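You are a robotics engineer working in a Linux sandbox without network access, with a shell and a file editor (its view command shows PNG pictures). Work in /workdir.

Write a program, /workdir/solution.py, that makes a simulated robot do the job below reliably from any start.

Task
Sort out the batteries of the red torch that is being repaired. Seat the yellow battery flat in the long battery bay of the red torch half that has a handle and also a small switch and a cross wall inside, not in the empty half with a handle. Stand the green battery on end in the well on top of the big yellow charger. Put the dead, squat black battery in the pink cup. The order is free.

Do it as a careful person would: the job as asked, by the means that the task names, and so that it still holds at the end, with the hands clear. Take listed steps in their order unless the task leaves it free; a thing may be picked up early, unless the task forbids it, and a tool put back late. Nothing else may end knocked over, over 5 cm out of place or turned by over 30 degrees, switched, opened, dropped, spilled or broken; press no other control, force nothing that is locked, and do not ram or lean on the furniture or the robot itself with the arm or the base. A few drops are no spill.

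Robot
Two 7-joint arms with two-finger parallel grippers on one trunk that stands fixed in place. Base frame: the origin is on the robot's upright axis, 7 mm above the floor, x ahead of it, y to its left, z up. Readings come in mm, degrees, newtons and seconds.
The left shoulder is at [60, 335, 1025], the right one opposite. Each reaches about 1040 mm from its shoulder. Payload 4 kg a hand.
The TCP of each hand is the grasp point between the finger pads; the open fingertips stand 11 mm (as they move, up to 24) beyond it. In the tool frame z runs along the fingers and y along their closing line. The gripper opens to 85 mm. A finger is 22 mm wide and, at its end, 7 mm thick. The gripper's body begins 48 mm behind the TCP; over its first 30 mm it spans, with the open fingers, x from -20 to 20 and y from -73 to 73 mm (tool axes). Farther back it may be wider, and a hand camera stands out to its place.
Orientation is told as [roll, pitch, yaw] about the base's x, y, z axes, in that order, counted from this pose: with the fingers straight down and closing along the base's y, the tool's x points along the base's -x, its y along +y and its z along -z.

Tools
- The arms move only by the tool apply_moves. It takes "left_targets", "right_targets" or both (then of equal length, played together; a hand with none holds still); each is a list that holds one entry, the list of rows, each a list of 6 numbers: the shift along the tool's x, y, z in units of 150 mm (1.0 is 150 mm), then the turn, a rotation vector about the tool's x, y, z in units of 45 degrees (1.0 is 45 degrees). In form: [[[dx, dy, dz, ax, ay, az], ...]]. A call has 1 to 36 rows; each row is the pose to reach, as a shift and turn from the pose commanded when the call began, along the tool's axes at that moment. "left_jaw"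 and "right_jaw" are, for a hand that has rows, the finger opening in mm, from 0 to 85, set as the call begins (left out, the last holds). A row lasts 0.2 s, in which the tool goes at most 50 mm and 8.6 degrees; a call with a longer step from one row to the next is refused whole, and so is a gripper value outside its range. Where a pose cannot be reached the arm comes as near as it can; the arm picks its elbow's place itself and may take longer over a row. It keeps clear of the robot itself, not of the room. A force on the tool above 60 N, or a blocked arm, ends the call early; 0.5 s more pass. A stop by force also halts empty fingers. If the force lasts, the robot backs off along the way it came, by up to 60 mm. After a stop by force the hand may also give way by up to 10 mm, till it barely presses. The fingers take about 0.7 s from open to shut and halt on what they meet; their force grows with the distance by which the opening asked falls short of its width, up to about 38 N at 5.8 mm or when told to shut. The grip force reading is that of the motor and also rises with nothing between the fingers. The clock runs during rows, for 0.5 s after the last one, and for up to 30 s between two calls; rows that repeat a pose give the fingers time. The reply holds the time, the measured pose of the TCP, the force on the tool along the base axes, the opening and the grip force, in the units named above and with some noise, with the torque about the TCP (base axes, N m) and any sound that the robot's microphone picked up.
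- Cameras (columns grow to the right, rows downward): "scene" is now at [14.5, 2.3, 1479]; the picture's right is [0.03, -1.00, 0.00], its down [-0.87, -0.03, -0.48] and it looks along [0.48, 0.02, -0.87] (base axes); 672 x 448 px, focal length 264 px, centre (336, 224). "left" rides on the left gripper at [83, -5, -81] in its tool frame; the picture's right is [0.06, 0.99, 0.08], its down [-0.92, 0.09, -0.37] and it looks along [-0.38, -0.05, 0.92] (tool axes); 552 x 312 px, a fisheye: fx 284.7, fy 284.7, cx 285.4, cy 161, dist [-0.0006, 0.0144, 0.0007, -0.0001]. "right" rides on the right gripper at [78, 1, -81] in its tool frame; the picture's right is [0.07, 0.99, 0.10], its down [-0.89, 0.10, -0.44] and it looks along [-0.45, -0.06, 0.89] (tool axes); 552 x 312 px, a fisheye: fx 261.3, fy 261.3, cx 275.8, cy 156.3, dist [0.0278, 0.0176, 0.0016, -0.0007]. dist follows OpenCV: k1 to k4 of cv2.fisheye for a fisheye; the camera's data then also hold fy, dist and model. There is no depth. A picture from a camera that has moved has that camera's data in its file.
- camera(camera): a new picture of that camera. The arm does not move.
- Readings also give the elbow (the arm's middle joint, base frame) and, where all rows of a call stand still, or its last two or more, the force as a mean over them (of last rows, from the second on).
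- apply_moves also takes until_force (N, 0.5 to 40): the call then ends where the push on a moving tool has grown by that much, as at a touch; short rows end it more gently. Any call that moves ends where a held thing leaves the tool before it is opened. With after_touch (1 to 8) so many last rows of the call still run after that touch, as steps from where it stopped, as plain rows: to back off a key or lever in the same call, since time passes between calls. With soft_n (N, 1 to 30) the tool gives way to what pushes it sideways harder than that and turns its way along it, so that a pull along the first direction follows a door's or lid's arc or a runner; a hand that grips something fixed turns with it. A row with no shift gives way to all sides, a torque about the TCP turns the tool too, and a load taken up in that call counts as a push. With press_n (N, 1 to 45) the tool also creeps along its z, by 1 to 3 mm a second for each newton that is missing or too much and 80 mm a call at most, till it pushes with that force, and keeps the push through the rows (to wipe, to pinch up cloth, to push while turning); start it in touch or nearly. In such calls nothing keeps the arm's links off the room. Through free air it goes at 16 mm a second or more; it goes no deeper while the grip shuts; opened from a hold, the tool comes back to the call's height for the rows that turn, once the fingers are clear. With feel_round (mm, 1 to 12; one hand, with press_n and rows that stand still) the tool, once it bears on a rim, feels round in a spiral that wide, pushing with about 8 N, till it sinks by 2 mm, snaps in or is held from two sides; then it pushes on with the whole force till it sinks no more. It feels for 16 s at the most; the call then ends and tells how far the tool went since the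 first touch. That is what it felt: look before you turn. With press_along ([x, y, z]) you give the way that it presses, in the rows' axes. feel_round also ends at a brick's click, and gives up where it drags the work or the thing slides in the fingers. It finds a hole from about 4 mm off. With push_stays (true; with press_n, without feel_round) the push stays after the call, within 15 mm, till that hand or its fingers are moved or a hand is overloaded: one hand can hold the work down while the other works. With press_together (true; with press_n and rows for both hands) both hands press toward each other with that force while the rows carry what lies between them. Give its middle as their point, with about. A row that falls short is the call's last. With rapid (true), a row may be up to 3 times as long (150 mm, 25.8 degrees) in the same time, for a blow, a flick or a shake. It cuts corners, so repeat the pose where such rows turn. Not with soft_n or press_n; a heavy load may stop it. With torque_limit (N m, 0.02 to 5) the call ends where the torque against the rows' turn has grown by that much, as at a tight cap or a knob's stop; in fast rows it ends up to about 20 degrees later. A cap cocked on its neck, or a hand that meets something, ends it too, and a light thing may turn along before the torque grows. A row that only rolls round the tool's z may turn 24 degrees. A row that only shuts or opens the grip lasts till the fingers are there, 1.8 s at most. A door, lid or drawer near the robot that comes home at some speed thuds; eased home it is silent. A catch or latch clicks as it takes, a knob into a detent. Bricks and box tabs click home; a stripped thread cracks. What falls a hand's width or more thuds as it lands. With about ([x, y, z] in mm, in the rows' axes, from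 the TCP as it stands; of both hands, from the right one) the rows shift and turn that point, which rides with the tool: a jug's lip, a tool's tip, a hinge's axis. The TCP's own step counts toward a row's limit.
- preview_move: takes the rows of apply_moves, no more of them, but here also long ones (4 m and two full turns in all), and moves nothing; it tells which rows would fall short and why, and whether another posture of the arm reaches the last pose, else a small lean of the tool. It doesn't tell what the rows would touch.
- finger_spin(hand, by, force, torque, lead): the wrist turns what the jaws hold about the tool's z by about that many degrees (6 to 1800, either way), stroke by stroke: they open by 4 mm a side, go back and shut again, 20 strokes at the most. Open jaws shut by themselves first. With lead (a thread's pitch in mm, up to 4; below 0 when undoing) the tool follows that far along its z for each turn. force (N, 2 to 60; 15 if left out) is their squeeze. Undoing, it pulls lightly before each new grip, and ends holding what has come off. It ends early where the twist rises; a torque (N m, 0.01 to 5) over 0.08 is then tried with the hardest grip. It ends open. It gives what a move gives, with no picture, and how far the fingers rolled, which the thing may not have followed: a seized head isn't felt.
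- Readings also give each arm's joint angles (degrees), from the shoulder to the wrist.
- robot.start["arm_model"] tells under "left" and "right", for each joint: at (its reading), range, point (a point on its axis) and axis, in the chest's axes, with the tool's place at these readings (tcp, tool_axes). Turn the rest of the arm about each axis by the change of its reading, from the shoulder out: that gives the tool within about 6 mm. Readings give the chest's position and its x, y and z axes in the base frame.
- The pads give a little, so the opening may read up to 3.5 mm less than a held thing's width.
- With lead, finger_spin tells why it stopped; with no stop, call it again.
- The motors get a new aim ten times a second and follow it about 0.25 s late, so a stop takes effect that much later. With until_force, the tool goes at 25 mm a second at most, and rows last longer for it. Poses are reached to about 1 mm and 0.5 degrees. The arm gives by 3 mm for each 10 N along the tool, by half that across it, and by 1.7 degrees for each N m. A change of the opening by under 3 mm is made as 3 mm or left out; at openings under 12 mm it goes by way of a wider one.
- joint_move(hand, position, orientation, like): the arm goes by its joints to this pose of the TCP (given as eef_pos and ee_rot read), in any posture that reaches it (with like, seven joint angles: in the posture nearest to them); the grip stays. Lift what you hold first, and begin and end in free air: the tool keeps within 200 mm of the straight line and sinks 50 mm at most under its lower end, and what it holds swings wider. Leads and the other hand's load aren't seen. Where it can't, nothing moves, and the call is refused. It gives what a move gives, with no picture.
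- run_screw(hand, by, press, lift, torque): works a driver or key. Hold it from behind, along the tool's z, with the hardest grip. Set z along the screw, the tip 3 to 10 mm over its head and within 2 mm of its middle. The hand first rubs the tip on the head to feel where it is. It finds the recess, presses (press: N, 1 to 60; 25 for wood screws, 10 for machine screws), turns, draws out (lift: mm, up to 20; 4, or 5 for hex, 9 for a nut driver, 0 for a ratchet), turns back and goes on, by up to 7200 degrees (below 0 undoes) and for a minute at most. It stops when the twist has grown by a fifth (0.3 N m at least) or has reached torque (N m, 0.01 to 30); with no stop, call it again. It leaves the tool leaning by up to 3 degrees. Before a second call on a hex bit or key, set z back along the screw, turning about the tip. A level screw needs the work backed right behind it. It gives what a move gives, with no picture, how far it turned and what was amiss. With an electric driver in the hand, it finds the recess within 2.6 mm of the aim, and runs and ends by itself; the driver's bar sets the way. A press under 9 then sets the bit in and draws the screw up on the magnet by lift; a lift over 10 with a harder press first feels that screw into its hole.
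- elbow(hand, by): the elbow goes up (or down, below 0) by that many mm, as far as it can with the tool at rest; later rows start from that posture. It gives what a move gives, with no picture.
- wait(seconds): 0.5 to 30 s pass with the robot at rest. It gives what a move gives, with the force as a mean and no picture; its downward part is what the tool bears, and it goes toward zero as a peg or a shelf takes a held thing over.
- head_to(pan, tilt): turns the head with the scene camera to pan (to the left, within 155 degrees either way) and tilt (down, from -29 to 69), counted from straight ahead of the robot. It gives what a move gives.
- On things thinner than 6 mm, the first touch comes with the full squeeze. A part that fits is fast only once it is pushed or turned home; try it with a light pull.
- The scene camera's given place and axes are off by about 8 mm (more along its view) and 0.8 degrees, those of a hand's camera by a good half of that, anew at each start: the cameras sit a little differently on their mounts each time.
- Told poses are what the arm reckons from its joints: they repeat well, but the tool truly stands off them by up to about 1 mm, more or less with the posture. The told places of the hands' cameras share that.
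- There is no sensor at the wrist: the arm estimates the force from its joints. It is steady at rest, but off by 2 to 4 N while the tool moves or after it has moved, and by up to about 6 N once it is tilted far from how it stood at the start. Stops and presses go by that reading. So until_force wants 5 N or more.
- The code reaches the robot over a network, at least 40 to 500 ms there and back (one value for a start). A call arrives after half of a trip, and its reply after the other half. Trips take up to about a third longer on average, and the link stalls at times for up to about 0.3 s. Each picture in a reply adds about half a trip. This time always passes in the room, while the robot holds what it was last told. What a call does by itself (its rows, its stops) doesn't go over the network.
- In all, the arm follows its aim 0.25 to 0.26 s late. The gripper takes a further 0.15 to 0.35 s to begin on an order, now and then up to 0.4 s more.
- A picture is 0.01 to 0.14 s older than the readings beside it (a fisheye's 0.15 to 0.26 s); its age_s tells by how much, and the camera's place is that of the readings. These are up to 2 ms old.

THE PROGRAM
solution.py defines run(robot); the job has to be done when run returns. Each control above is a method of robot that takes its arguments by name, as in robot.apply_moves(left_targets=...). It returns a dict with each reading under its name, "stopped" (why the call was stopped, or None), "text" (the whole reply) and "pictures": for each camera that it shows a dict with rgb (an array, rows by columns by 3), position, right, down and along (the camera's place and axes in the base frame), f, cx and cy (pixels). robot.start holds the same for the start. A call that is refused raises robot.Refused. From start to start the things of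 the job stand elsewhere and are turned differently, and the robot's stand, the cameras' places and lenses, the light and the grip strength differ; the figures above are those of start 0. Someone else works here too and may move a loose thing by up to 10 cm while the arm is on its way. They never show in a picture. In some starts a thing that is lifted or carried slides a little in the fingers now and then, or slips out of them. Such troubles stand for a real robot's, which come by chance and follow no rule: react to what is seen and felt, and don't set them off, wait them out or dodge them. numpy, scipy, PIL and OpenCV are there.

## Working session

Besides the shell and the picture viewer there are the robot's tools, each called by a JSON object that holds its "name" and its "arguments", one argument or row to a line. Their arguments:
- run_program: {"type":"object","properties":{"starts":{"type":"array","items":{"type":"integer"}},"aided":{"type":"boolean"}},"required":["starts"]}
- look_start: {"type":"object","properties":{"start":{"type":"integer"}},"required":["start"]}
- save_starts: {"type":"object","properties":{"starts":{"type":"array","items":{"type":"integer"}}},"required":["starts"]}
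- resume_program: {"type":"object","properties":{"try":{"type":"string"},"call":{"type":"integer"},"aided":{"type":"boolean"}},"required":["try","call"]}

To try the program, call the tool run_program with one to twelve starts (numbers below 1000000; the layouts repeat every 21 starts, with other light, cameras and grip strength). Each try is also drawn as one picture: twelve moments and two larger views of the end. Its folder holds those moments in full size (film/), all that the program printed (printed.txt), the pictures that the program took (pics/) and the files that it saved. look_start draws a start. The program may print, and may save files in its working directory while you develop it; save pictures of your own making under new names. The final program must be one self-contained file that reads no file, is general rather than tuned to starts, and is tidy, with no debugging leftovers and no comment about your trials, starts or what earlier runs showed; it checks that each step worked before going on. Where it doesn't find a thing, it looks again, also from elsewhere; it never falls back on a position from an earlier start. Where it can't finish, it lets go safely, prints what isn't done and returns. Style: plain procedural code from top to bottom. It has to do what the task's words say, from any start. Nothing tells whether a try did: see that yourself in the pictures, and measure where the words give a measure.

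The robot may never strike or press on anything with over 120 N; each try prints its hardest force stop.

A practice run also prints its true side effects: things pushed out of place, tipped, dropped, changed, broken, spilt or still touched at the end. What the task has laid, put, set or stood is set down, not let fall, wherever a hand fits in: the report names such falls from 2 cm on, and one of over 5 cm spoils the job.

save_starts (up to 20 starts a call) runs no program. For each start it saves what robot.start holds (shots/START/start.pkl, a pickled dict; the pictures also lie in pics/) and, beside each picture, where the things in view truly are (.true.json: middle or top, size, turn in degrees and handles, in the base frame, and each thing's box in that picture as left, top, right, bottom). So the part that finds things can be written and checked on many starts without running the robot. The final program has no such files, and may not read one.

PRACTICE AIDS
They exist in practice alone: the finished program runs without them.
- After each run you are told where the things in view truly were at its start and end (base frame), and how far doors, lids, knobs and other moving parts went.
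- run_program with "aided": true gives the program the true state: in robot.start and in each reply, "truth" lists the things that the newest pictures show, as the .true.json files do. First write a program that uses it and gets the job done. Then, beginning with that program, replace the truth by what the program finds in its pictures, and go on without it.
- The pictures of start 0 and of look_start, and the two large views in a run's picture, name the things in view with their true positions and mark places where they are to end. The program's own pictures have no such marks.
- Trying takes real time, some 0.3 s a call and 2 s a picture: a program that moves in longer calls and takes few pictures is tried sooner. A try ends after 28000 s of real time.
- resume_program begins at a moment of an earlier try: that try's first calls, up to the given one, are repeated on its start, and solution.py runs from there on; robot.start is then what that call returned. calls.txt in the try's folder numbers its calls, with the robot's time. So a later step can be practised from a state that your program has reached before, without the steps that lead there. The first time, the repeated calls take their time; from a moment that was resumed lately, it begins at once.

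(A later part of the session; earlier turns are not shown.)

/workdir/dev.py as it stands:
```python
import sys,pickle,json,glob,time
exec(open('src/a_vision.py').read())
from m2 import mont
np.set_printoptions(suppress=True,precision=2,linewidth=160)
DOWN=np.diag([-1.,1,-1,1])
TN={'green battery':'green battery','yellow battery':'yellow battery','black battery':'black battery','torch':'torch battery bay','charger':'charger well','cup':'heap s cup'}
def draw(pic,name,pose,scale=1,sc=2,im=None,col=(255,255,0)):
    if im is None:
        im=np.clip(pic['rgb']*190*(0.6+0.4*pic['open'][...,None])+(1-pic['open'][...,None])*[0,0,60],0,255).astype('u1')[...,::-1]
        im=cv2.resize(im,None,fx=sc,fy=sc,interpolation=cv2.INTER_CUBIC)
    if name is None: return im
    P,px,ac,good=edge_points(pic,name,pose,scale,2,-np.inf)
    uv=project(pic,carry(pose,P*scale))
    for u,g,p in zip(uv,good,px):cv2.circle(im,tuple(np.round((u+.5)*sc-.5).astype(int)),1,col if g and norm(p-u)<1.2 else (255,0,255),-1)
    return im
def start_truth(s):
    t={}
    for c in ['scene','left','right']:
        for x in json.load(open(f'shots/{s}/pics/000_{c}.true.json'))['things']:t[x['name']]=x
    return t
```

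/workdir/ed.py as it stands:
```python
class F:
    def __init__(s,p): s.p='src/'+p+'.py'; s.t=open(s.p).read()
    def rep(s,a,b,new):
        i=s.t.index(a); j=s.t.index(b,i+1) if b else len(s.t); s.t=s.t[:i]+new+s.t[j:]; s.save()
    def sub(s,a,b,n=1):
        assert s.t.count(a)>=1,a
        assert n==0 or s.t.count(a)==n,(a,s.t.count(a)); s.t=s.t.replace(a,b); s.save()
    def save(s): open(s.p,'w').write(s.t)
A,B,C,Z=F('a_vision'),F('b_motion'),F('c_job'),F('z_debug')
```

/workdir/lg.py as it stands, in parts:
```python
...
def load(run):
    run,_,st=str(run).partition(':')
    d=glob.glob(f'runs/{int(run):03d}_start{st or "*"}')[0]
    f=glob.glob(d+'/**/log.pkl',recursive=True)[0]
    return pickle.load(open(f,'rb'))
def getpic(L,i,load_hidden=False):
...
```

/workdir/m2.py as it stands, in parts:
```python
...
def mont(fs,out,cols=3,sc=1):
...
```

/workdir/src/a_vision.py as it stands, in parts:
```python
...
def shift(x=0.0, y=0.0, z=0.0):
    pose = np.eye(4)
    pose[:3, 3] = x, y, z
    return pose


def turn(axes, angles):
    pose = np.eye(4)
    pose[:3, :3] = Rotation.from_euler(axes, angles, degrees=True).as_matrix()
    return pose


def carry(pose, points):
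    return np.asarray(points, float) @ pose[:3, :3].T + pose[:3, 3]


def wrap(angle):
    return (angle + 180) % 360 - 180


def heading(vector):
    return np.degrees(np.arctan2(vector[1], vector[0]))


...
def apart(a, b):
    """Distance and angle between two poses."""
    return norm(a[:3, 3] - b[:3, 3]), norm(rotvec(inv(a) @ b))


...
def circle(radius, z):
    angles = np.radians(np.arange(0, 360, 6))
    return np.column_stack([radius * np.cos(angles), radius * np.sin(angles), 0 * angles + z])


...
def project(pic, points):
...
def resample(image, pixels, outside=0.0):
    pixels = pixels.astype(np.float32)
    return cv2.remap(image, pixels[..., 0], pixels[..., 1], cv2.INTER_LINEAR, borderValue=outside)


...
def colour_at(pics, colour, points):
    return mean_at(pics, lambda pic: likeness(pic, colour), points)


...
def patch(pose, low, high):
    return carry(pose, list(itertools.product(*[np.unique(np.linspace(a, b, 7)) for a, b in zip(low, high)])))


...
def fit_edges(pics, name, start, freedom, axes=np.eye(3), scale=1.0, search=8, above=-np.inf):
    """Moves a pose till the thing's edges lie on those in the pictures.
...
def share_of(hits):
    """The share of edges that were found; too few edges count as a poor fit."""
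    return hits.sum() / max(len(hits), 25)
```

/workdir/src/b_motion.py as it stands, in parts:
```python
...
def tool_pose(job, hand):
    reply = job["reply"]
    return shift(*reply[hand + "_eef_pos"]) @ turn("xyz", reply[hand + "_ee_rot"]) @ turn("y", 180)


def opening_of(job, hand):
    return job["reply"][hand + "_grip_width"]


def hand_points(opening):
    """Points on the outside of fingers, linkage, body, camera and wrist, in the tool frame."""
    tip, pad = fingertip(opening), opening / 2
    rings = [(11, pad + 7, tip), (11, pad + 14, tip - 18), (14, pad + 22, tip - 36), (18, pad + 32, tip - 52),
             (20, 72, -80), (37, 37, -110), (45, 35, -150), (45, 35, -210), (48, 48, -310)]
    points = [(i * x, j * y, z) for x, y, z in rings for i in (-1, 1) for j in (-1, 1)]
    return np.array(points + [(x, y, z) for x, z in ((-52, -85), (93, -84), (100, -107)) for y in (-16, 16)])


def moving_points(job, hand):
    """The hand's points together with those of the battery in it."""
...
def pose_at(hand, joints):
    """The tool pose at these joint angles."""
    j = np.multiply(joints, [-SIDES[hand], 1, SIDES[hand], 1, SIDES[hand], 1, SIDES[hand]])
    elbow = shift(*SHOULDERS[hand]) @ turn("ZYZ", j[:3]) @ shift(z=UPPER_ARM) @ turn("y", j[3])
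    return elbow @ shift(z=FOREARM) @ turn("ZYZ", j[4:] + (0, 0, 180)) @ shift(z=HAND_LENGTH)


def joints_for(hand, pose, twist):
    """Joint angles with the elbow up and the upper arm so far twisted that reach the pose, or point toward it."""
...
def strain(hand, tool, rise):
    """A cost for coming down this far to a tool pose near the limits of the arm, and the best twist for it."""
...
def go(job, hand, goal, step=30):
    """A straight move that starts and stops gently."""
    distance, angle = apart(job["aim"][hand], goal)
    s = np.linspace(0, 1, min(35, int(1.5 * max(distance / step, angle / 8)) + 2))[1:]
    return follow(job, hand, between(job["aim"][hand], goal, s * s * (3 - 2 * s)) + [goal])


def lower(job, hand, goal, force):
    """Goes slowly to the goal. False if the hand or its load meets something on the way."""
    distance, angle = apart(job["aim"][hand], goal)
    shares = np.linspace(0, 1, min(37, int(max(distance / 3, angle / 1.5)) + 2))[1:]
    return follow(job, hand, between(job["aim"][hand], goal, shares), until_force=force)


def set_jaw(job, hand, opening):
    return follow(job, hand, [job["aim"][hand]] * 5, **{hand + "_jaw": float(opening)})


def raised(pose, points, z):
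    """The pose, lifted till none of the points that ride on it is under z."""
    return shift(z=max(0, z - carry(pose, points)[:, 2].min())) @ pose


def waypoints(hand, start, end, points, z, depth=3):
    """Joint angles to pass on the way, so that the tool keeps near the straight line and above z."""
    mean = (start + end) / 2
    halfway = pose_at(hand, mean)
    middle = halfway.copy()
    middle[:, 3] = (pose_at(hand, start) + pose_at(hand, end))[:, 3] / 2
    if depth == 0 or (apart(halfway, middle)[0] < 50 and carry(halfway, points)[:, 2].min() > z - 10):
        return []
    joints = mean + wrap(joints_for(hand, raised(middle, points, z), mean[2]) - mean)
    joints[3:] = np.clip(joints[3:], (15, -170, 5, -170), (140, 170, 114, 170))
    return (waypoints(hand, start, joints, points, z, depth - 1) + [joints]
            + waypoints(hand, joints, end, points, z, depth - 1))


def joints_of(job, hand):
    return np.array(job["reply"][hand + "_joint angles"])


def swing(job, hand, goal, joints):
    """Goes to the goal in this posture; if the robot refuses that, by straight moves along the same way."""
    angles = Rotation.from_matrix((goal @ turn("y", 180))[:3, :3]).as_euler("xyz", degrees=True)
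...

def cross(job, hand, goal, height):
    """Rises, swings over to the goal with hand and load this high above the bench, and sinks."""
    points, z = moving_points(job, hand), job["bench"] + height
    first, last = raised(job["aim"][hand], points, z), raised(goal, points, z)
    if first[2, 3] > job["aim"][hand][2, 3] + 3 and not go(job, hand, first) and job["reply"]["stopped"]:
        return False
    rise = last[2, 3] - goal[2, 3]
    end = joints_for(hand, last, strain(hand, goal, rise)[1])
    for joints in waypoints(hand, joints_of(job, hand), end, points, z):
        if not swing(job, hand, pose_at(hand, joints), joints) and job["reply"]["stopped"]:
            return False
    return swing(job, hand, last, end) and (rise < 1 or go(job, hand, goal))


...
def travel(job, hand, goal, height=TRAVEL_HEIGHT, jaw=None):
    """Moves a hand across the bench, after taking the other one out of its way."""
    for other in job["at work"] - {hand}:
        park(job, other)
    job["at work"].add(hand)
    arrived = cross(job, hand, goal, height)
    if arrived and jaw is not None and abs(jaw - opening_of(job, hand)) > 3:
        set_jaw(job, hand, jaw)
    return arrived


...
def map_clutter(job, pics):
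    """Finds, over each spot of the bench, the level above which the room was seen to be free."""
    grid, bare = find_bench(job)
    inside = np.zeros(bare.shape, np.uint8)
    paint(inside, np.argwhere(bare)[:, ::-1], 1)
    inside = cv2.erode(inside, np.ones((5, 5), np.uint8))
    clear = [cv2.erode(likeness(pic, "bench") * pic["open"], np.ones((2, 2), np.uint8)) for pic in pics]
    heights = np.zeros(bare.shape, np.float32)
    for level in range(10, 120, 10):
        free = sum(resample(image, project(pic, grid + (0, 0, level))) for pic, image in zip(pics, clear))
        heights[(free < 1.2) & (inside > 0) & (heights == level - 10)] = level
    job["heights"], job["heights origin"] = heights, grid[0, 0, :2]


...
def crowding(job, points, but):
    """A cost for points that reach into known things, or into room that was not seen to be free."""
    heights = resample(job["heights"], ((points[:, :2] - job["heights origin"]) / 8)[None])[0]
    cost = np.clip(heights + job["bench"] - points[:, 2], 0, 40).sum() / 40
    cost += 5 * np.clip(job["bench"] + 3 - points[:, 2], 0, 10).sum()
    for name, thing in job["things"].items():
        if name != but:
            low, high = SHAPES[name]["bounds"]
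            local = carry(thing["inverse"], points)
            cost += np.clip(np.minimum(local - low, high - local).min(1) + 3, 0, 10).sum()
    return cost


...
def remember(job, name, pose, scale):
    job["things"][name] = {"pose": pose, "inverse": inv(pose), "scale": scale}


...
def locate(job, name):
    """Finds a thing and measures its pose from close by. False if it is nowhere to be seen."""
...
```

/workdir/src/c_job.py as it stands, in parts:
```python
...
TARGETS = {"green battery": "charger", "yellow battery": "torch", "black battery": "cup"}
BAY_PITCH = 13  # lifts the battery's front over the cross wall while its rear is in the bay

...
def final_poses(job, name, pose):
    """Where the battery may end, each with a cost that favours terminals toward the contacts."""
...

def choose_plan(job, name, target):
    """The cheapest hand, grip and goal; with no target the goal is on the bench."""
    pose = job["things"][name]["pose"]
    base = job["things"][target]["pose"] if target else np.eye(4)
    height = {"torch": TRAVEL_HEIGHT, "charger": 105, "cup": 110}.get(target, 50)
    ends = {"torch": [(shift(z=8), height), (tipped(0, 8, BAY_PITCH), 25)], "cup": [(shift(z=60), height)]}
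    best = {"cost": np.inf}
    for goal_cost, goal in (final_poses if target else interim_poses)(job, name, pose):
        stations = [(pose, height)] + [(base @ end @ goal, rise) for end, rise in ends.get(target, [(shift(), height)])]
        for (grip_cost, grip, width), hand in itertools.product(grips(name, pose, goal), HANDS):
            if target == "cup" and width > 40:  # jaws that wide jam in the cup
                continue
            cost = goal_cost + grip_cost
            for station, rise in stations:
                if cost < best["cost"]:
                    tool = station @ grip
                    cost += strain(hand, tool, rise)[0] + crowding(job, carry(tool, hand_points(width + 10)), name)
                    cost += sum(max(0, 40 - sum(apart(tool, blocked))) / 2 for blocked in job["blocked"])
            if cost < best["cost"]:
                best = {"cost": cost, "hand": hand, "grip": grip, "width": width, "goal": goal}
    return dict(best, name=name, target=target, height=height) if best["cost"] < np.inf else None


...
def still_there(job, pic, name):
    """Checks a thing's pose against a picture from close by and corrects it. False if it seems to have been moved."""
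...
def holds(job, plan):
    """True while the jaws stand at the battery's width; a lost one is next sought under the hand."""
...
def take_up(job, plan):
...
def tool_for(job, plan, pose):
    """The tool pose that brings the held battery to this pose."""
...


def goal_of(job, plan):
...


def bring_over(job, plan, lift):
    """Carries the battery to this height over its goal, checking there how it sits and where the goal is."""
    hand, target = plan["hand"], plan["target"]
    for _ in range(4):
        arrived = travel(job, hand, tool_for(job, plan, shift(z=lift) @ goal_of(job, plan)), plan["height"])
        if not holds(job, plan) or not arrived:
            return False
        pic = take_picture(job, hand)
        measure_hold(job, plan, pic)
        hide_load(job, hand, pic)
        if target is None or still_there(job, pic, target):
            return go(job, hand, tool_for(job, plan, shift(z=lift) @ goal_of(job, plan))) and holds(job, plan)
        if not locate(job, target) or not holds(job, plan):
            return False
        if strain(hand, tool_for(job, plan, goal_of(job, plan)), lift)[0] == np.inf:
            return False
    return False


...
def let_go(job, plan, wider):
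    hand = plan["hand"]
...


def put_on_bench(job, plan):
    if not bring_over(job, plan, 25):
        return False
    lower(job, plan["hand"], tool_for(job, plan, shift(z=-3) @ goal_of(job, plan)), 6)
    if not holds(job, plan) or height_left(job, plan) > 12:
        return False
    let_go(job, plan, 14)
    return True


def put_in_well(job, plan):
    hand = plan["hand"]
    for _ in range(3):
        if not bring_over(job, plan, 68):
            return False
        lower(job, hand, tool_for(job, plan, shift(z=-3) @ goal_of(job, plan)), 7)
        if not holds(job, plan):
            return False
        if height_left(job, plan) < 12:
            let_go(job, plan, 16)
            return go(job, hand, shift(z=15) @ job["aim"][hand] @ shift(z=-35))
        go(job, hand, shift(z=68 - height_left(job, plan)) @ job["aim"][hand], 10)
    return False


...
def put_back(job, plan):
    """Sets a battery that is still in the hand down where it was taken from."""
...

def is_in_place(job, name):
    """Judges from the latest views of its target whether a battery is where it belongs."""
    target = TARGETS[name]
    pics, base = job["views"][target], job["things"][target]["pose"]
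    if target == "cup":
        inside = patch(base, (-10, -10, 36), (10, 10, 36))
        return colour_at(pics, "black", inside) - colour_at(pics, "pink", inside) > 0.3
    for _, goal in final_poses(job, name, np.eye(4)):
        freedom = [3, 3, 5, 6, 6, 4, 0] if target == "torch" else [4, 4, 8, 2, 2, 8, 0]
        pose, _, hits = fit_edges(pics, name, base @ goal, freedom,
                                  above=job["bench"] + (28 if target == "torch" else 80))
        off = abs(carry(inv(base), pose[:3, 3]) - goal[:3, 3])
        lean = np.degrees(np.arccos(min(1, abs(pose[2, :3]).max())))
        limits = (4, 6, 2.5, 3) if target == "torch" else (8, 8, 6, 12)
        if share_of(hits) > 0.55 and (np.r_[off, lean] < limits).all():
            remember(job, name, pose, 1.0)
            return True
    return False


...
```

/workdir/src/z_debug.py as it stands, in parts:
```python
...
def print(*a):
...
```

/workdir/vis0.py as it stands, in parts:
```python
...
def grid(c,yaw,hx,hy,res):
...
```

View /workdir/v/a.png

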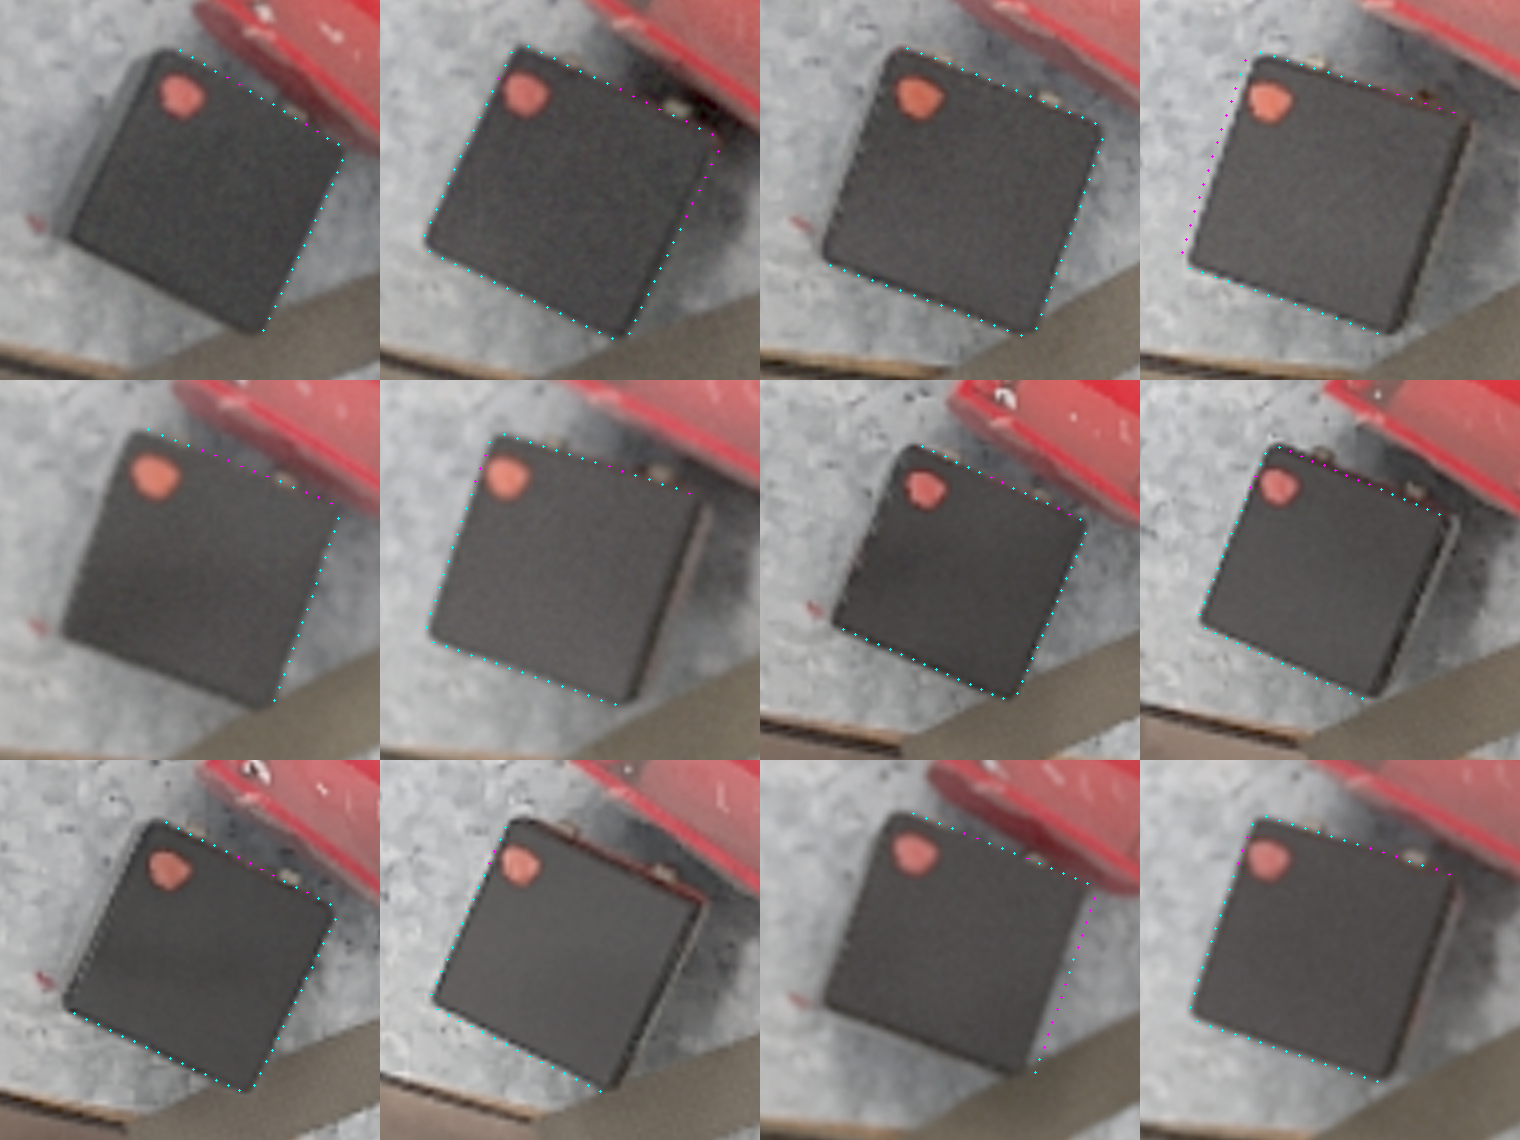

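```bash
cd /workdir && cat > /tmp/e.py <<'EOF'
from ed import *
B.sub('''    points = [(i * x, j * y, z) for x, y, z in rings for i in (-1, 1) for j in (-1, 1)]
    return np.array(points + [(x, y, z) for x, z in ((-52, -85), (93, -84), (100, -107)) for y in (-16, 16)])''',
'''    rings = np.vstack([rings, np.add(rings[1:], rings[:-1]) / 2])
    bulges = [(x, y, z) for x, z in ((-52, -85), (93, -84), (100, -107)) for y in (-16, 16)]
    return np.vstack([rings * (i, j, 1) for i in (-1, 1) for j in (-1, 1)] + [bulges])''')
B.rep('def waypoints','def joints_of','''def waypoints(hand, start, end, points, z, depth=3):
    """Joint angles to pass on the way, so that the tool keeps near the straight line and above z."""
    def lowest(joints):
        return carry(pose_at(hand, joints), points)[:, 2].min()

    mean = (start + end) / 2
    middle = pose_at(hand, mean)
    middle[:, 3] = (pose_at(hand, start) + pose_at(hand, end))[:, 3] / 2
    straight = apart(pose_at(hand, mean), middle)[0] < 50
    if depth == 0 or (straight and min(map(lowest, np.linspace(start, end, 7)[1:-1])) > z - 10):
        return []
    joints = mean + wrap(joints_for(hand, raised(middle, points, z), mean[2]) - mean)
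    joints[3:] = np.clip(joints[3:], (20, -170, 5, -170), (140, 170, 112, 170))
    while lowest(joints) < z - 3 and joints[1] > 0:
        joints[1] -= 0.5
    return (waypoints(hand, start, joints, points, z, depth - 1) + [joints]
            + waypoints(hand, joints, end, points, z, depth - 1))


''')
B.sub('''def cross(job, hand, goal, height):
    """Rises, swings over to the goal with hand and load this high above the bench, and sinks."""
    points, z = moving_points(job, hand), job["bench"] + height
    first, last = raised(job["aim"][hand], points, z), raised(goal, points, z)
    if first[2, 3] > job["aim"][hand][2, 3] + 3 and not go(job, hand, first) and job["reply"]["stopped"]:
        return False
''','''def cross(job, hand, goal, height, jaw=None):
    """Rises, sets the jaws, swings over to the goal with hand and load this high above the bench, and sinks."""
    z = job["bench"] + height
    first = raised(job["aim"][hand], moving_points(job, hand), z)
    if first[2, 3] > job["aim"][hand][2, 3] + 3 and not go(job, hand, first) and job["reply"]["stopped"]:
        return False
    if jaw is not None and abs(jaw - opening_of(job, hand)) > 3:
        set_jaw(job, hand, jaw)
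    points = moving_points(job, hand)
    last = raised(goal, points, z)
''')
B.sub('''(rise < 1 or go(job, hand, goal))''','''(rise < 1 or lower(job, hand, goal, 12))''')
B.sub('''    arrived = cross(job, hand, goal, height)
    if arrived and jaw is not None and abs(jaw - opening_of(job, hand)) > 3:
        set_jaw(job, hand, jaw)
    return arrived''','''    return cross(job, hand, goal, height, jaw)''')
B.sub('''    job["heights"], job["heights origin"] = heights, grid[0, 0, :2]''',
'''    margins = [cv2.getStructuringElement(cv2.MORPH_ELLIPSE, (size, size)) for size in (1, 3, 5, 7)]
    job["heights"] = np.dstack([cv2.dilate(heights, margin) for margin in margins])
    job["heights origin"] = grid[0, 0, :2]''')
B.sub('''    """A cost for points that reach into known things, or into room that was not seen to be free."""''',
'''    """A cost for points that reach into known things, or come near room that was not seen to be free."""''')
B.sub('''    cost = np.clip(heights + job["bench"] - points[:, 2], 0, 40).sum() / 40''','''    cost = np.clip(heights + job["bench"] - points[:, 2:], 0, 40).mean(1).sum() / 40''')
C.rep('def is_in_place','def run','''def sits_right(job, name, pose):
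    """Whether a battery in this pose lies flat in the bay, stands in the well or is in the cup."""
    local = abs(job["things"][TARGETS[name]]["inverse"] @ pose)
    x, y, z = local[:3, 3]
    if name == "yellow battery":
        return x < 4 and y < 6 and abs(z - 20) < 2.5 and local[2, 2] > np.cos(np.radians(3)) and local[0, 0] > 0.98
    if name == "green battery":
        return x < 9 and y < 9 and abs(z - 79.5) < 6 and local[2, 0] > np.cos(np.radians(12))
    return np.hypot(x, y) < 25 and z < 45


def is_in_place(job, name):
    """Judges from the latest views of its target whether a battery is where it belongs."""
    target = TARGETS[name]
    pics, base = job["views"][target], job["things"][target]["pose"]
    if target == "cup":
        return colour_at(pics, "black", patch(base, (-10, -10, 36), (10, 10, 36))) > 0.5
    if target == "torch":
        plays, freedom, rim = [shift(y=y) for y in (0, 3, -3)], [3, 3, 5, 6, 6, 4, 0], 28
    else:
        plays = [shift(0, y, 32) @ turn("y", lean) @ shift(z=-32) for y in (0, 3, -3) for lean in (0, 4, -4, 7, -7)]
        freedom, rim = [4, 4, 8, 2, 2, 8, 0], 80
    for play, (_, goal) in itertools.product(plays, final_poses(job, name, np.eye(4))):
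        pose, _, hits = fit_edges(pics, name, base @ play @ goal, freedom, above=job["bench"] + rim)
        if share_of(hits) > 0.6 and sits_right(job, name, pose):
            remember(job, name, pose, 1.0)
            return True
    return False


def sort_battery(job, name):
    """Looks, plans, takes up and puts down, again and again till the battery is seen in its place."""
    target = TARGETS[name]
    put = {"charger": put_in_well, "cup": put_in_cup, "torch": put_in_bay, None: put_on_bench}
    for attempts_left in range(7, -1, -1):
        if not locate(job, target):
            print(f"The {target} is not to be found.")
            return False
        if is_in_place(job, name):
            return True
        if not attempts_left:
            break
        if not locate(job, name):
            print(f"The {name} is not to be found.")
            return False
        if sits_right(job, name, job["things"][name]["pose"]):
            return True
        map_clutter(job, job["survey"] + job["views"][target] + job["views"][name])
        plan = choose_plan(job, name, target) or choose_plan(job, name, None)
        if plan is None:
            print(f"No hand can take the {name} where it lies.")
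            return False
        try:
            if take_up(job, plan):
                put[plan["target"]](job, plan)
        finally:
            put_back(job, plan)
    return False


''')
C.rep('def put_on_bench','def put_in_well','''def put_on_bench(job, plan):
    if bring_over(job, plan, 25):
        lower(job, plan["hand"], tool_for(job, plan, shift(z=-3) @ goal_of(job, plan)), 6)
    if not holds(job, plan):
        return False
    if apart(tool_pose(job, plan["hand"]), tool_for(job, plan, goal_of(job, plan)))[0] > 12:
        job["blocked"].append(tool_for(job, plan, goal_of(job, plan)))
        return False
    let_go(job, plan, 14)
    return True


''')
C.sub('''    best = {"cost": np.inf}''','''    best = {"cost": 100}''')
C.sub('''if best["cost"] < np.inf else None''','''if "hand" in best else None''')
EOF
PYTHONPATH=. python3 /tmp/e.py; cat > t10.py <<'EOF'
exec(open('lg.py').read())
from multiprocessing import Pool
cv2.setNumThreads(1)
name=sys.argv[1]
def rebuild(r,name,k=0):
    L=load(r);J=L['job'];ix=[i for i,c in enumerate(L['calls']) if c[0]==name][k];c=L['calls'][ix]
    t=[x for x in L['calls'][:ix] if x[0]==TARGETS[name]][-1]
    J['things']=dict(L['pics'][c[1][0]]['things']);remember(J,name,c[4][1],c[4][2]);J['blocked']=[];J['held']={}
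    J['scene']=getpic(L,0);J['survey']=[getpic(L,i) for i in range(17)]
    J['views']={name:[getpic(L,i) for i in c[1]],t[0]:[getpic(L,i) for i in t[1]]}
    map_clutter(J,J['survey']+J['views'][name]+J['views'][t[0]])
    return L,J
def one(r):
    r,_,k=r.partition('/');L,J=rebuild(r,name,int(k or 0));t=time.time()
    p=choose_plan(J,name,TARGETS[name]) or choose_plan(J,name,None);t=time.time()-t
    pose=J['things'][name]['pose'];a=pose@p['grip'];b=goal_of(J,p)@p['grip'];P=hand_points(p['width']+10)
    print(r,f"{t:.1f}s {p['cost']:.1f} {p['hand']} lean {np.degrees(np.arccos(-a[2,2])):.0f}/{np.degrees(np.arccos(-b[2,2])):.0f} wrist dir {heading(-a[:,2]):.0f}/{heading(-b[:,2]):.0f} d{(goal_of(J,p)-pose)[:2,3].round()} crowd {crowding(J,carry(a,P),name):.1f} {crowding(J,carry(b,P),name):.1f} strain",[np.round(strain(p['hand'],x,p['height']),1) for x in (a,b)],joints_for(p['hand'],b,strain(p['hand'],b,50)[1]).astype(int),flush=True)
    c=pose[:2,3];y,x=np.meshgrid(c[1]+np.arange(260,-260,-1.),c[0]+np.arange(200,-200,-1.));g=np.stack([x,y,0*x+J['bench']],-1);o=J['heights origin']
    h=cv2.remap(J['heights'][...,0].copy(),((x-o[0])/8).astype('f4'),((y-o[1])/8).astype('f4'),cv2.INTER_NEAREST)
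    pic=J['views'][name][0];rgb=np.clip(resample(pic['rgb'],project(pic,g))*200,0,255).astype('u1')[...,::-1]
    im=np.where(h[...,None]>0,(rgb*.5+cv2.applyColorMap((h*255/110).astype('u1'),cv2.COLORMAP_JET)*.5).astype('u1'),rgb).copy()
    for q in carry(b,P):
        if q[2]<J['bench']+125: cv2.circle(im,(int(c[1]+260-q[1]),int(c[0]+200-q[0])),3,(0,0,0),-1);cv2.circle(im,(int(c[1]+260-q[1]),int(c[0]+200-q[0])),2,cv2.applyColorMap(np.uint8([[min(255,(q[2]-J['bench'])*255/110)]]),cv2.COLORMAP_JET)[0,0].tolist(),-1)
    return im
if __name__=='__main__' and sys.argv[0]=='t10.py':
    with Pool(2) as P: mont(P.map(one,sys.argv[2:]),'v/a.png',3)
EOF
python3 t10.py "black battery" 13:2 14:{1,4,5,6,7,8,9,10}
```

```text
13:2 1.4s 10.8 right lean 35/55 wrist dir -18/120 d[30. 60.] crowd 4.1 0.9 strain [array([  2.7, -20. ]), array([0.1, 0. ])] [ 37  52   0 111  72  58  17]
14:4 1.5s 12.9 right lean 20/70 wrist dir -7/120 d[10. 60.] crowd 4.5 2.0 strain [array([0.1, 0. ]), array([0.9, 0. ])] [  49   74    0   65   62   86 -142]
14:1 1.5s 13.5 right lean 25/65 wrist dir -4/120 d[-10.  60.] crowd 7.9 0.7 strain [array([0.2, 0. ]), array([1., 0.])] [  53   69    0   70   56   84 -143]
14:5 1.5s 13.2 right lean 25/65 wrist dir -6/120 d[ 0. 60.] crowd 6.0 1.6 strain [array([0.1, 0. ]), array([1., 0.])] [  50   69    0   72   59   81 -144]
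14:6 1.4s 12.5 right lean 25/65 wrist dir -13/120 d[10. 60.] crowd 6.0 0.0 strain [array([0.1, 0. ]), array([ 1.4, 20. ])] [  55   66   20   91   53   59 -147]
14:8 1.5s 11.1 right lean 35/55 wrist dir -21/120 d[10. 60.] crowd 4.7 0.2 strain [array([  2.9, -20. ]), array([0.1, 0. ])] [40 56  0 99 65 62 26]
14:7 1.4s 15.0 right lean 20/70 wrist dir -10/120 d[ 0. 60.] crowd 7.2 0.1 strain [array([0.1, 0. ]), array([ 1.4, 20. ])] [  55   71   20   84   54   64 -146]
14:9 1.5s 16.6 right lean 30/60 wrist dir -6/150 d[30. 60.] crowd 4.4 6.0 strain [array([0.4, 0. ]), array([2.1, 0. ])] [  48   57    0  106   92   58 -161]
14:10 1.4s 12.5 right lean 30/60 wrist dir -7/120 d[-10.  60.] crowd 7.6 0.3 strain [array([0.1, 0. ]), array([ 1.2, 20. ])] [  63   63   20   89   42   61 -142]
```

View /workdir/v/a.png

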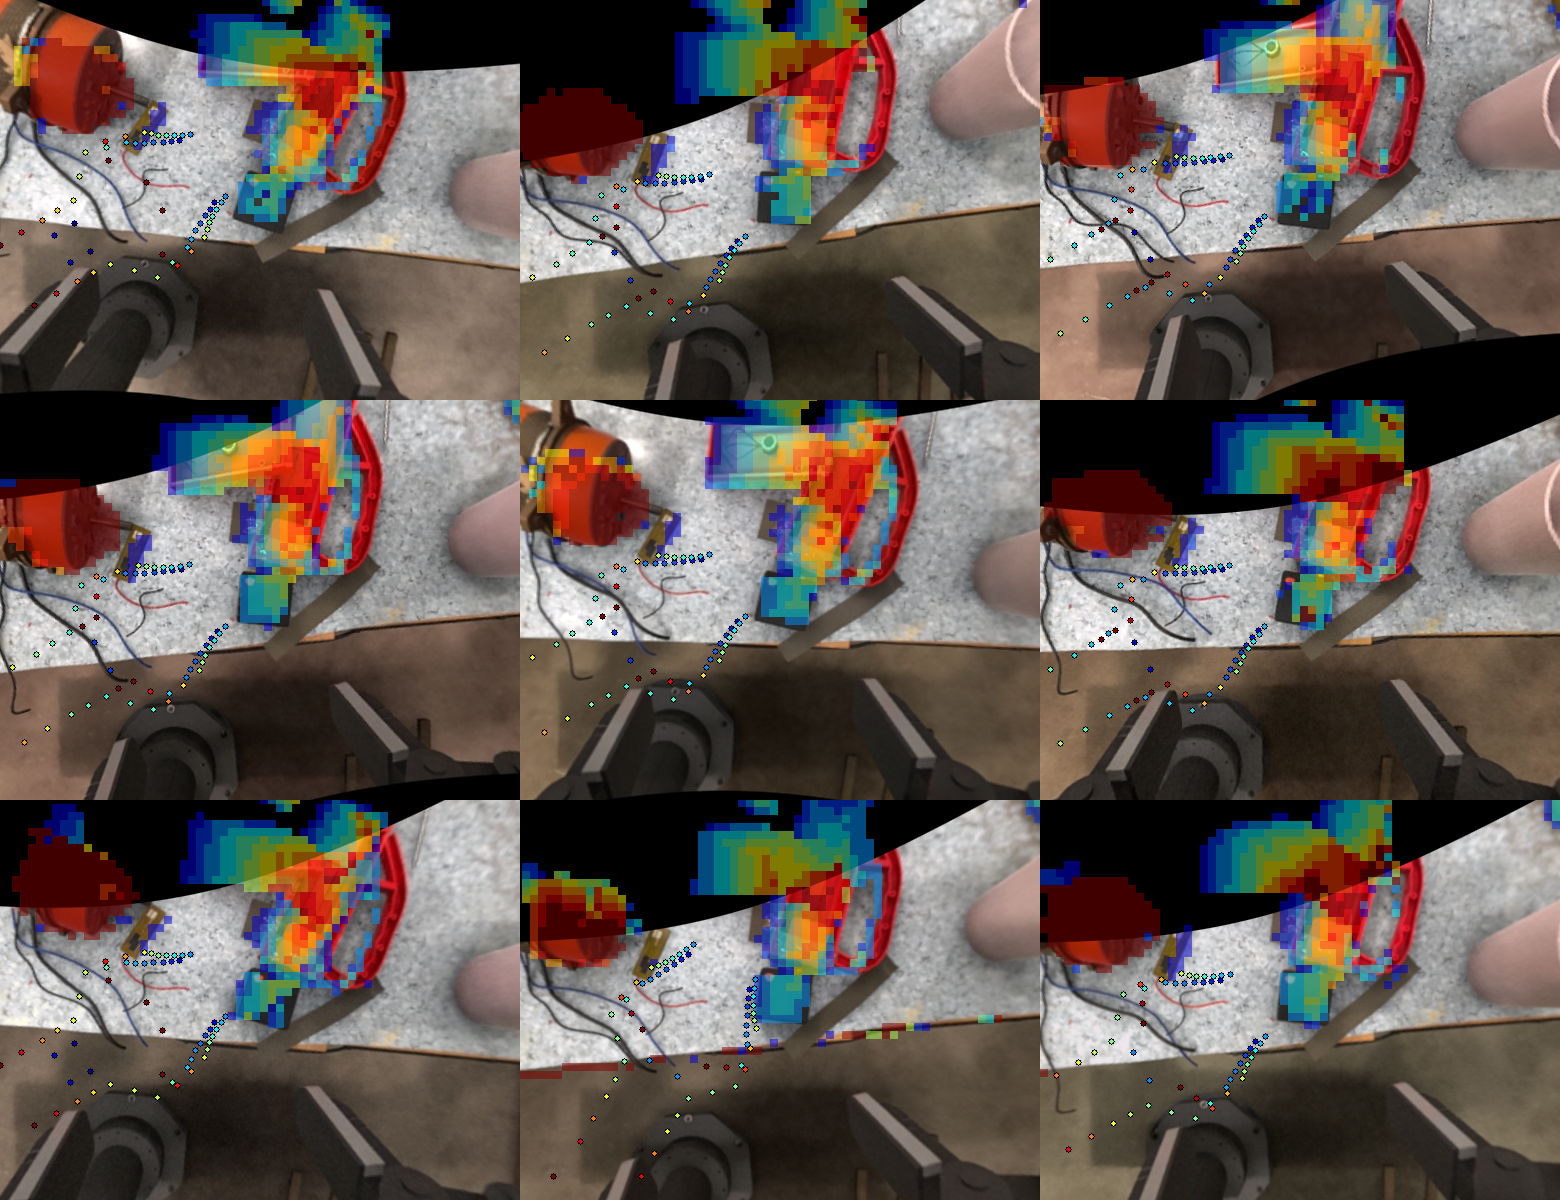

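```bash
cd /workdir && cat > /tmp/e.py <<'EOF'
from ed import *
B.sub('''inside = cv2.erode(inside, np.ones((5, 5), np.uint8))''','''inside = cv2.erode(inside, np.ones((7, 7), np.uint8))''')
C.sub('''def choose_plan(''','''def awkwardness(job, hand, tool, rise, opening, name):
    """A cost for coming down to a tool pose, from the arm's limits, the things around and earlier failures."""
    local = hand_points(opening)
    points = carry(tool, local)
    headroom = points[local[:, 2] < -40, 2].min() - job["bench"]
    return (strain(hand, tool, rise)[0] + crowding(job, points, name) + max(0, 28 - headroom) / 4
            + sum(max(0, 40 - sum(apart(tool, blocked))) / 2 for blocked in job["blocked"]))


def choose_plan(''')
C.sub('''                    tool = station @ grip
                    cost += strain(hand, tool, rise)[0] + crowding(job, carry(tool, hand_points(width + 10)), name)
                    cost += sum(max(0, 40 - sum(apart(tool, blocked))) / 2 for blocked in job["blocked"])
''','''                    cost += awkwardness(job, hand, station @ grip, rise, width + 10, name)
''')
C.sub('''        if target is None or still_there(job, pic, target):
            return go(job, hand, tool_for(job, plan, shift(z=lift) @ goal_of(job, plan))) and holds(job, plan)
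        if not locate(job, target) or not holds(job, plan):
            return False
        if strain(hand, tool_for(job, plan, goal_of(job, plan)), lift)[0] == np.inf:
            return False
    return False''','''        there = target is None or still_there(job, pic, target)
        if not there and not (locate(job, target) and holds(job, plan)):
            return False
        tool = tool_for(job, plan, shift(z=lift) @ goal_of(job, plan))
        if awkwardness(job, hand, tool, 0, plan["width"], plan["name"]) > MOST_COST:
            return False
        if there:
            return go(job, hand, tool) and holds(job, plan)
    return False''')
C.sub('''    best = {"cost": 100}''','''    best = {"cost": MOST_COST}''')
C.sub('''BAY_PITCH = 13''','''MOST_COST = 100  # a plan that costs more is not tried
BAY_PITCH = 13''')
EOF
PYTHONPATH=. python3 /tmp/e.py; python3 t10.py "black battery" 13:2 14:{1,4,5,6,7,8,9,10};  python3 t10.py "black battery" 14:{1,4,5}/1; python3 t10.py "yellow battery" 13:2 14:{1,4,5,6,7,8,9,10}; python3 t10.py "green battery" 13:2 14:{1,4,5,6,7,8,9,10} 14:9/5; grep -h "PLAN.*\(green\|yellow\)" runs/014*/full.txt | cut -c1-90
```

```text
14:4 1.5s 15.0 right lean 25/65 wrist dir -7/120 d[10. 60.] crowd 5.2 2.0 strain [array([0.6, 0. ]), array([0.8, 0. ])] [  48   71    0   67   59   82 -141]
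13:2 1.5s 11.7 right lean 30/60 wrist dir -18/120 d[30. 60.] crowd 5.0 0.9 strain [array([0., 0.]), array([ 2.2, 20. ])] [  53   58   20  110   62   48 -158]
14:1 1.5s 14.9 right lean 30/60 wrist dir -4/120 d[-10.  60.] crowd 8.7 0.5 strain [array([1.7, 0. ]), array([0.9, 0. ])] [  51   66    0   72   54   80 -142]
14:5 1.5s 14.8 right lean 30/60 wrist dir -6/120 d[ 0. 60.] crowd 7.2 1.4 strain [array([1.6, 0. ]), array([0.9, 0. ])] [  48   66    0   74   56   77 -142]
14:8 1.5s 11.2 right lean 30/60 wrist dir -22/120 d[10. 60.] crowd 5.8 0.2 strain [array([0., 0.]), array([ 1.4, 20. ])] [  54   61   20   98   53   53 -147]
14:6 1.5s 12.8 right lean 30/60 wrist dir -13/120 d[10. 60.] crowd 7.1 0.1 strain [array([0.1, 0. ]), array([ 1.3, 20. ])] [  53   63   20   92   51   55 -144]
14:9 1.5s 9.3 right lean 30/60 wrist dir -6/120 d[-10.  60.] crowd 4.4 0.0 strain [array([0.4, 0. ]), array([ 1.1, 20. ])] [  61   66   20   80   40   66 -137]
14:7 1.5s 17.2 right lean 25/65 wrist dir -10/120 d[10. 60.] crowd 8.4 1.3 strain [array([0.2, 0. ]), array([ 1.2, 20. ])] [  53   68   20   84   52   61 -142]
14:10 1.5s 12.2 right lean 30/60 wrist dir -7/120 d[-10.  60.] crowd 7.6 0.0 strain [array([0.1, 0. ]), array([ 1.2, 20. ])] [  63   63   20   89   42   61 -142]
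14:1 0.0s 1.4 right lean 0/0 wrist dir 61/-78 d[  94. -213.] crowd 1.3 168.0 strain [array([0., 0.]), array([0., 0.])] [-2 52  0 65  0 62  2]
14:4 0.0s 0.5 right lean 0/0 wrist dir 53/-91 d[  58. -248.] crowd 0.4 168.0 strain [array([0.1, 0. ]), array([0., 0.])] [-4 51  0 66  0 61  4]
14:5 0.0s 0.6 right lean 0/0 wrist dir 79/117 d[  47. -280.] crowd 0.5 168.0 strain [array([0., 0.]), array([0., 0.])] [-8 49  0 71  0 58  7]
14:4 0.1s 20.5 left lean 20/20 wrist dir 172/95 d[-51. 359.] crowd 11.8 12.6 strain [array([0.4, 0. ]), array([0.5, 0. ])] [  0  45   0  88 -27  47 104]
13:2 0.1s 20.2 right lean 5/5 wrist dir -19/-97 d[ 21. 362.] crowd 9.0 20.0 strain [array([0.1, 0. ]), array([0.6, 0. ])] [  34   54    0   63   -4   58 -128]
14:5 0.1s 20.5 left lean 20/20 wrist dir 173/102 d[-117.  380.] crowd 9.0 12.5 strain [array([0.3, 0. ]), array([0.5, 0. ])] [ -2  37   0 108 -35  35 109]
14:1 0.1s 16.8 left lean 15/15 wrist dir 175/97 d[-67. 355.] crowd 7.6 12.9 strain [array([0.3, 0. ]), array([0.5, 0. ])] [  0  40   0  96 -22  42  98]
14:6 0.1s 20.7 left lean 30/30 wrist dir 166/88 d[ -7. 366.] crowd 8.2 13.6 strain [array([0.7, 0. ]), array([0.5, 0. ])] [  5  52   0  78 -38  53 111]
14:8 0.1s 21.0 right lean 20/20 wrist dir -17/-95 d[ 11. 364.] crowd 11.6 12.5 strain [array([0.6, 0. ]), array([0.6, 0. ])] [  30   58    0   59  -20   52 -114]
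14:7 0.1s 26.5 left lean 30/30 wrist dir 169/83 d[-62. 391.] crowd 9.7 14.1 strain [array([1.3, 0. ]), array([0.6, 0. ])] [  1  50   0  83 -37  55 119]
14:9 0.1s 12.3 left lean 20/20 wrist dir 173/95 d[-53. 359.] crowd 5.7 11.2 strain [array([0.2, 0. ]), array([0.5, 0. ])] [  0  43   0  95 -29  43 106]
14:10 0.1s 18.4 left lean 15/15 wrist dir 172/95 d[-56. 358.] crowd 8.2 13.6 strain [array([0.5, 0. ]), array([0.5, 0. ])] [  7  39   0 101 -24  37  96]
13:2 0.0s 4.3 left lean 40/50 wrist dir 87/-78 d[ 98. 232.] crowd 2.0 1.1 strain [array([0.7, 0. ]), array([0.5, 0. ])] [13 63  0 52 43 91 54]
14:4 0.1s 6.4 left lean 30/60 wrist dir -176/144 d[ 50. 268.] crowd 1.1 1.0 strain [array([ 3., 40.]), array([0.3, 0. ])] [-55  59   0  72 -65  71 -51]
14:1 0.1s 10.5 left lean 35/55 wrist dir -178/-136 d[ -4. 304.] crowd 1.1 1.0 strain [array([ 5., 40.]), array([  3., -40.])] [-63  44 -40 126 147  49  39]
14:5 0.1s 13.2 left lean 30/60 wrist dir -165/-105 d[ 18. 285.] crowd 8.4 1.1 strain [array([  2.4, -40. ]), array([0.2, 0. ])] [ -7  47   0 104  94  53  31]
14:6 0.0s 5.5 left lean 35/55 wrist dir 162/116 d[ 60. 323.] crowd 0.9 1.3 strain [array([ 2.2, 40. ]), array([0.7, 0. ])] [-44  69   0  44 -51  90 -60]
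14:8 0.0s 6.0 left lean 35/55 wrist dir 175/131 d[ 41. 257.] crowd 1.7 1.1 strain [array([  2.4, -40. ]), array([0.3, 0. ])] [-40  55   0  76 -62  67 -53]
14:7 0.0s 11.6 left lean 35/55 wrist dir -169/-120 d[ 27. 238.] crowd 8.2 1.0 strain [array([  1.6, -20. ]), array([0.2, 0. ])] [  4  44   0 106  92  47  36]
14:9 0.1s 17.9 left lean 25/65 wrist dir 173/-75 d[121. 197.] crowd 10.5 2.1 strain [array([ 3., 40.]), array([0.5, 0. ])] [ 7 71  0 48 57 94 54]
14:10 0.1s 7.0 left lean 25/65 wrist dir 149/-106 d[ 40. 275.] crowd 1.8 1.3 strain [array([ 1.9, 20. ]), array([0.1, 0. ])] [  2  48   0 116  96  62  16]
14:9 0.0s 13.6 left lean 15/75 wrist dir 92/-75 d[ 24. -63.] crowd 3.3 2.8 strain [array([2.7, 0. ]), array([ 0.8, 20. ])] [14 78 20 43 47 94 57]
PLAN {cost:9.01, hand:left, grip:<[-34.2   0.   11.2] yaw0.0 upz- lean35.0>, width:44, goa
PLAN {cost:2.63, hand:left, grip:<[-5.7  0.  25.7] yaw0.0 upz- lean15.0>, width:44, goal:<
PLAN {cost:4.52, hand:left, grip:<[-32.7   0.   12.1] yaw0.0 upz- lean25.0>, width:44, goa
PLAN {cost:3.17, hand:left, grip:<[-5.7  0.  25.7] yaw0.0 upz- lean15.0>, width:44, goal:<
PLAN {cost:4.74, hand:left, grip:<[-33.5   0.   11.7] yaw0.0 upz- lean30.0>, width:44, goa
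PLAN {cost:4.86, hand:left, grip:<[-7.6  0.  26.1] yaw0.0 upz- lean20.0>, width:44, goal:<
PLAN {cost:5.7, hand:left, grip:<[-33.5   0.   11.7] yaw0.0 upz- lean30.0>, width:44, goal
PLAN {cost:3.98, hand:left, grip:<[-5.7  0.  25.7] yaw0.0 upz- lean15.0>, width:44, goal:<
PLAN {cost:3.88, hand:left, grip:<[-34.2   0.   11.2] yaw0.0 upz- lean35.0>, width:44, goa
PLAN {cost:157, hand:left, grip:<[-33.5   0.   11.7] yaw0.0 upz- lean30.0>, width:44, goal
PLAN {cost:6.19, hand:left, grip:<[-11.1   0.   26.2] yaw0.0 upz- lean30.0>, width:44, goa
PLAN {cost:6.25, hand:left, grip:<[-11.1   0.   26.2] yaw0.0 upz- lean30.0>, width:44, goa
PLAN {cost:3.02, hand:left, grip:<[-34.2   0.   11.2] yaw0.0 upz- lean35.0>, width:44, goa
PLAN {cost:7.39, hand:left, grip:<[-11.1   0.   26.2] yaw0.0 upz- lean30.0>, width:44, goa
PLAN {cost:3.19, hand:left, grip:<[-34.2   0.   11.2] yaw0.0 upz- lean35.0>, width:44, goa
PLAN {cost:6.95, hand:left, grip:<[-11.1   0.   26.2] yaw0.0 upz- lean30.0>, width:44, goa
PLAN {cost:7.32, hand:left, grip:<[-32.7   0.   12.1] yaw0.0 upz- lean25.0>, width:44, goa
PLAN {cost:7.09, hand:left, grip:<[-34.2   0.   11.2] yaw0.0 upz- lean35.0>, width:44, goa
PLAN {cost:1.01, hand:left, grip:<[-44.1  -2.1  -0. ] yaw95.0 upy+ lean0.0>, width:30, goa
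PLAN {cost:1.23, hand:left, grip:<[-44.1  -2.1  -0. ] yaw95.0 upy+ lean0.0>, width:30, goa
PLAN {cost:9.78, hand:left, grip:<[-31.1   0.   12.7] yaw0.0 upz- lean15.0>, width:44, goa
PLAN {cost:2.91, hand:left, grip:<[-5.7  0.  25.7] yaw0.0 upz- lean15.0>, width:44, goal:<
```

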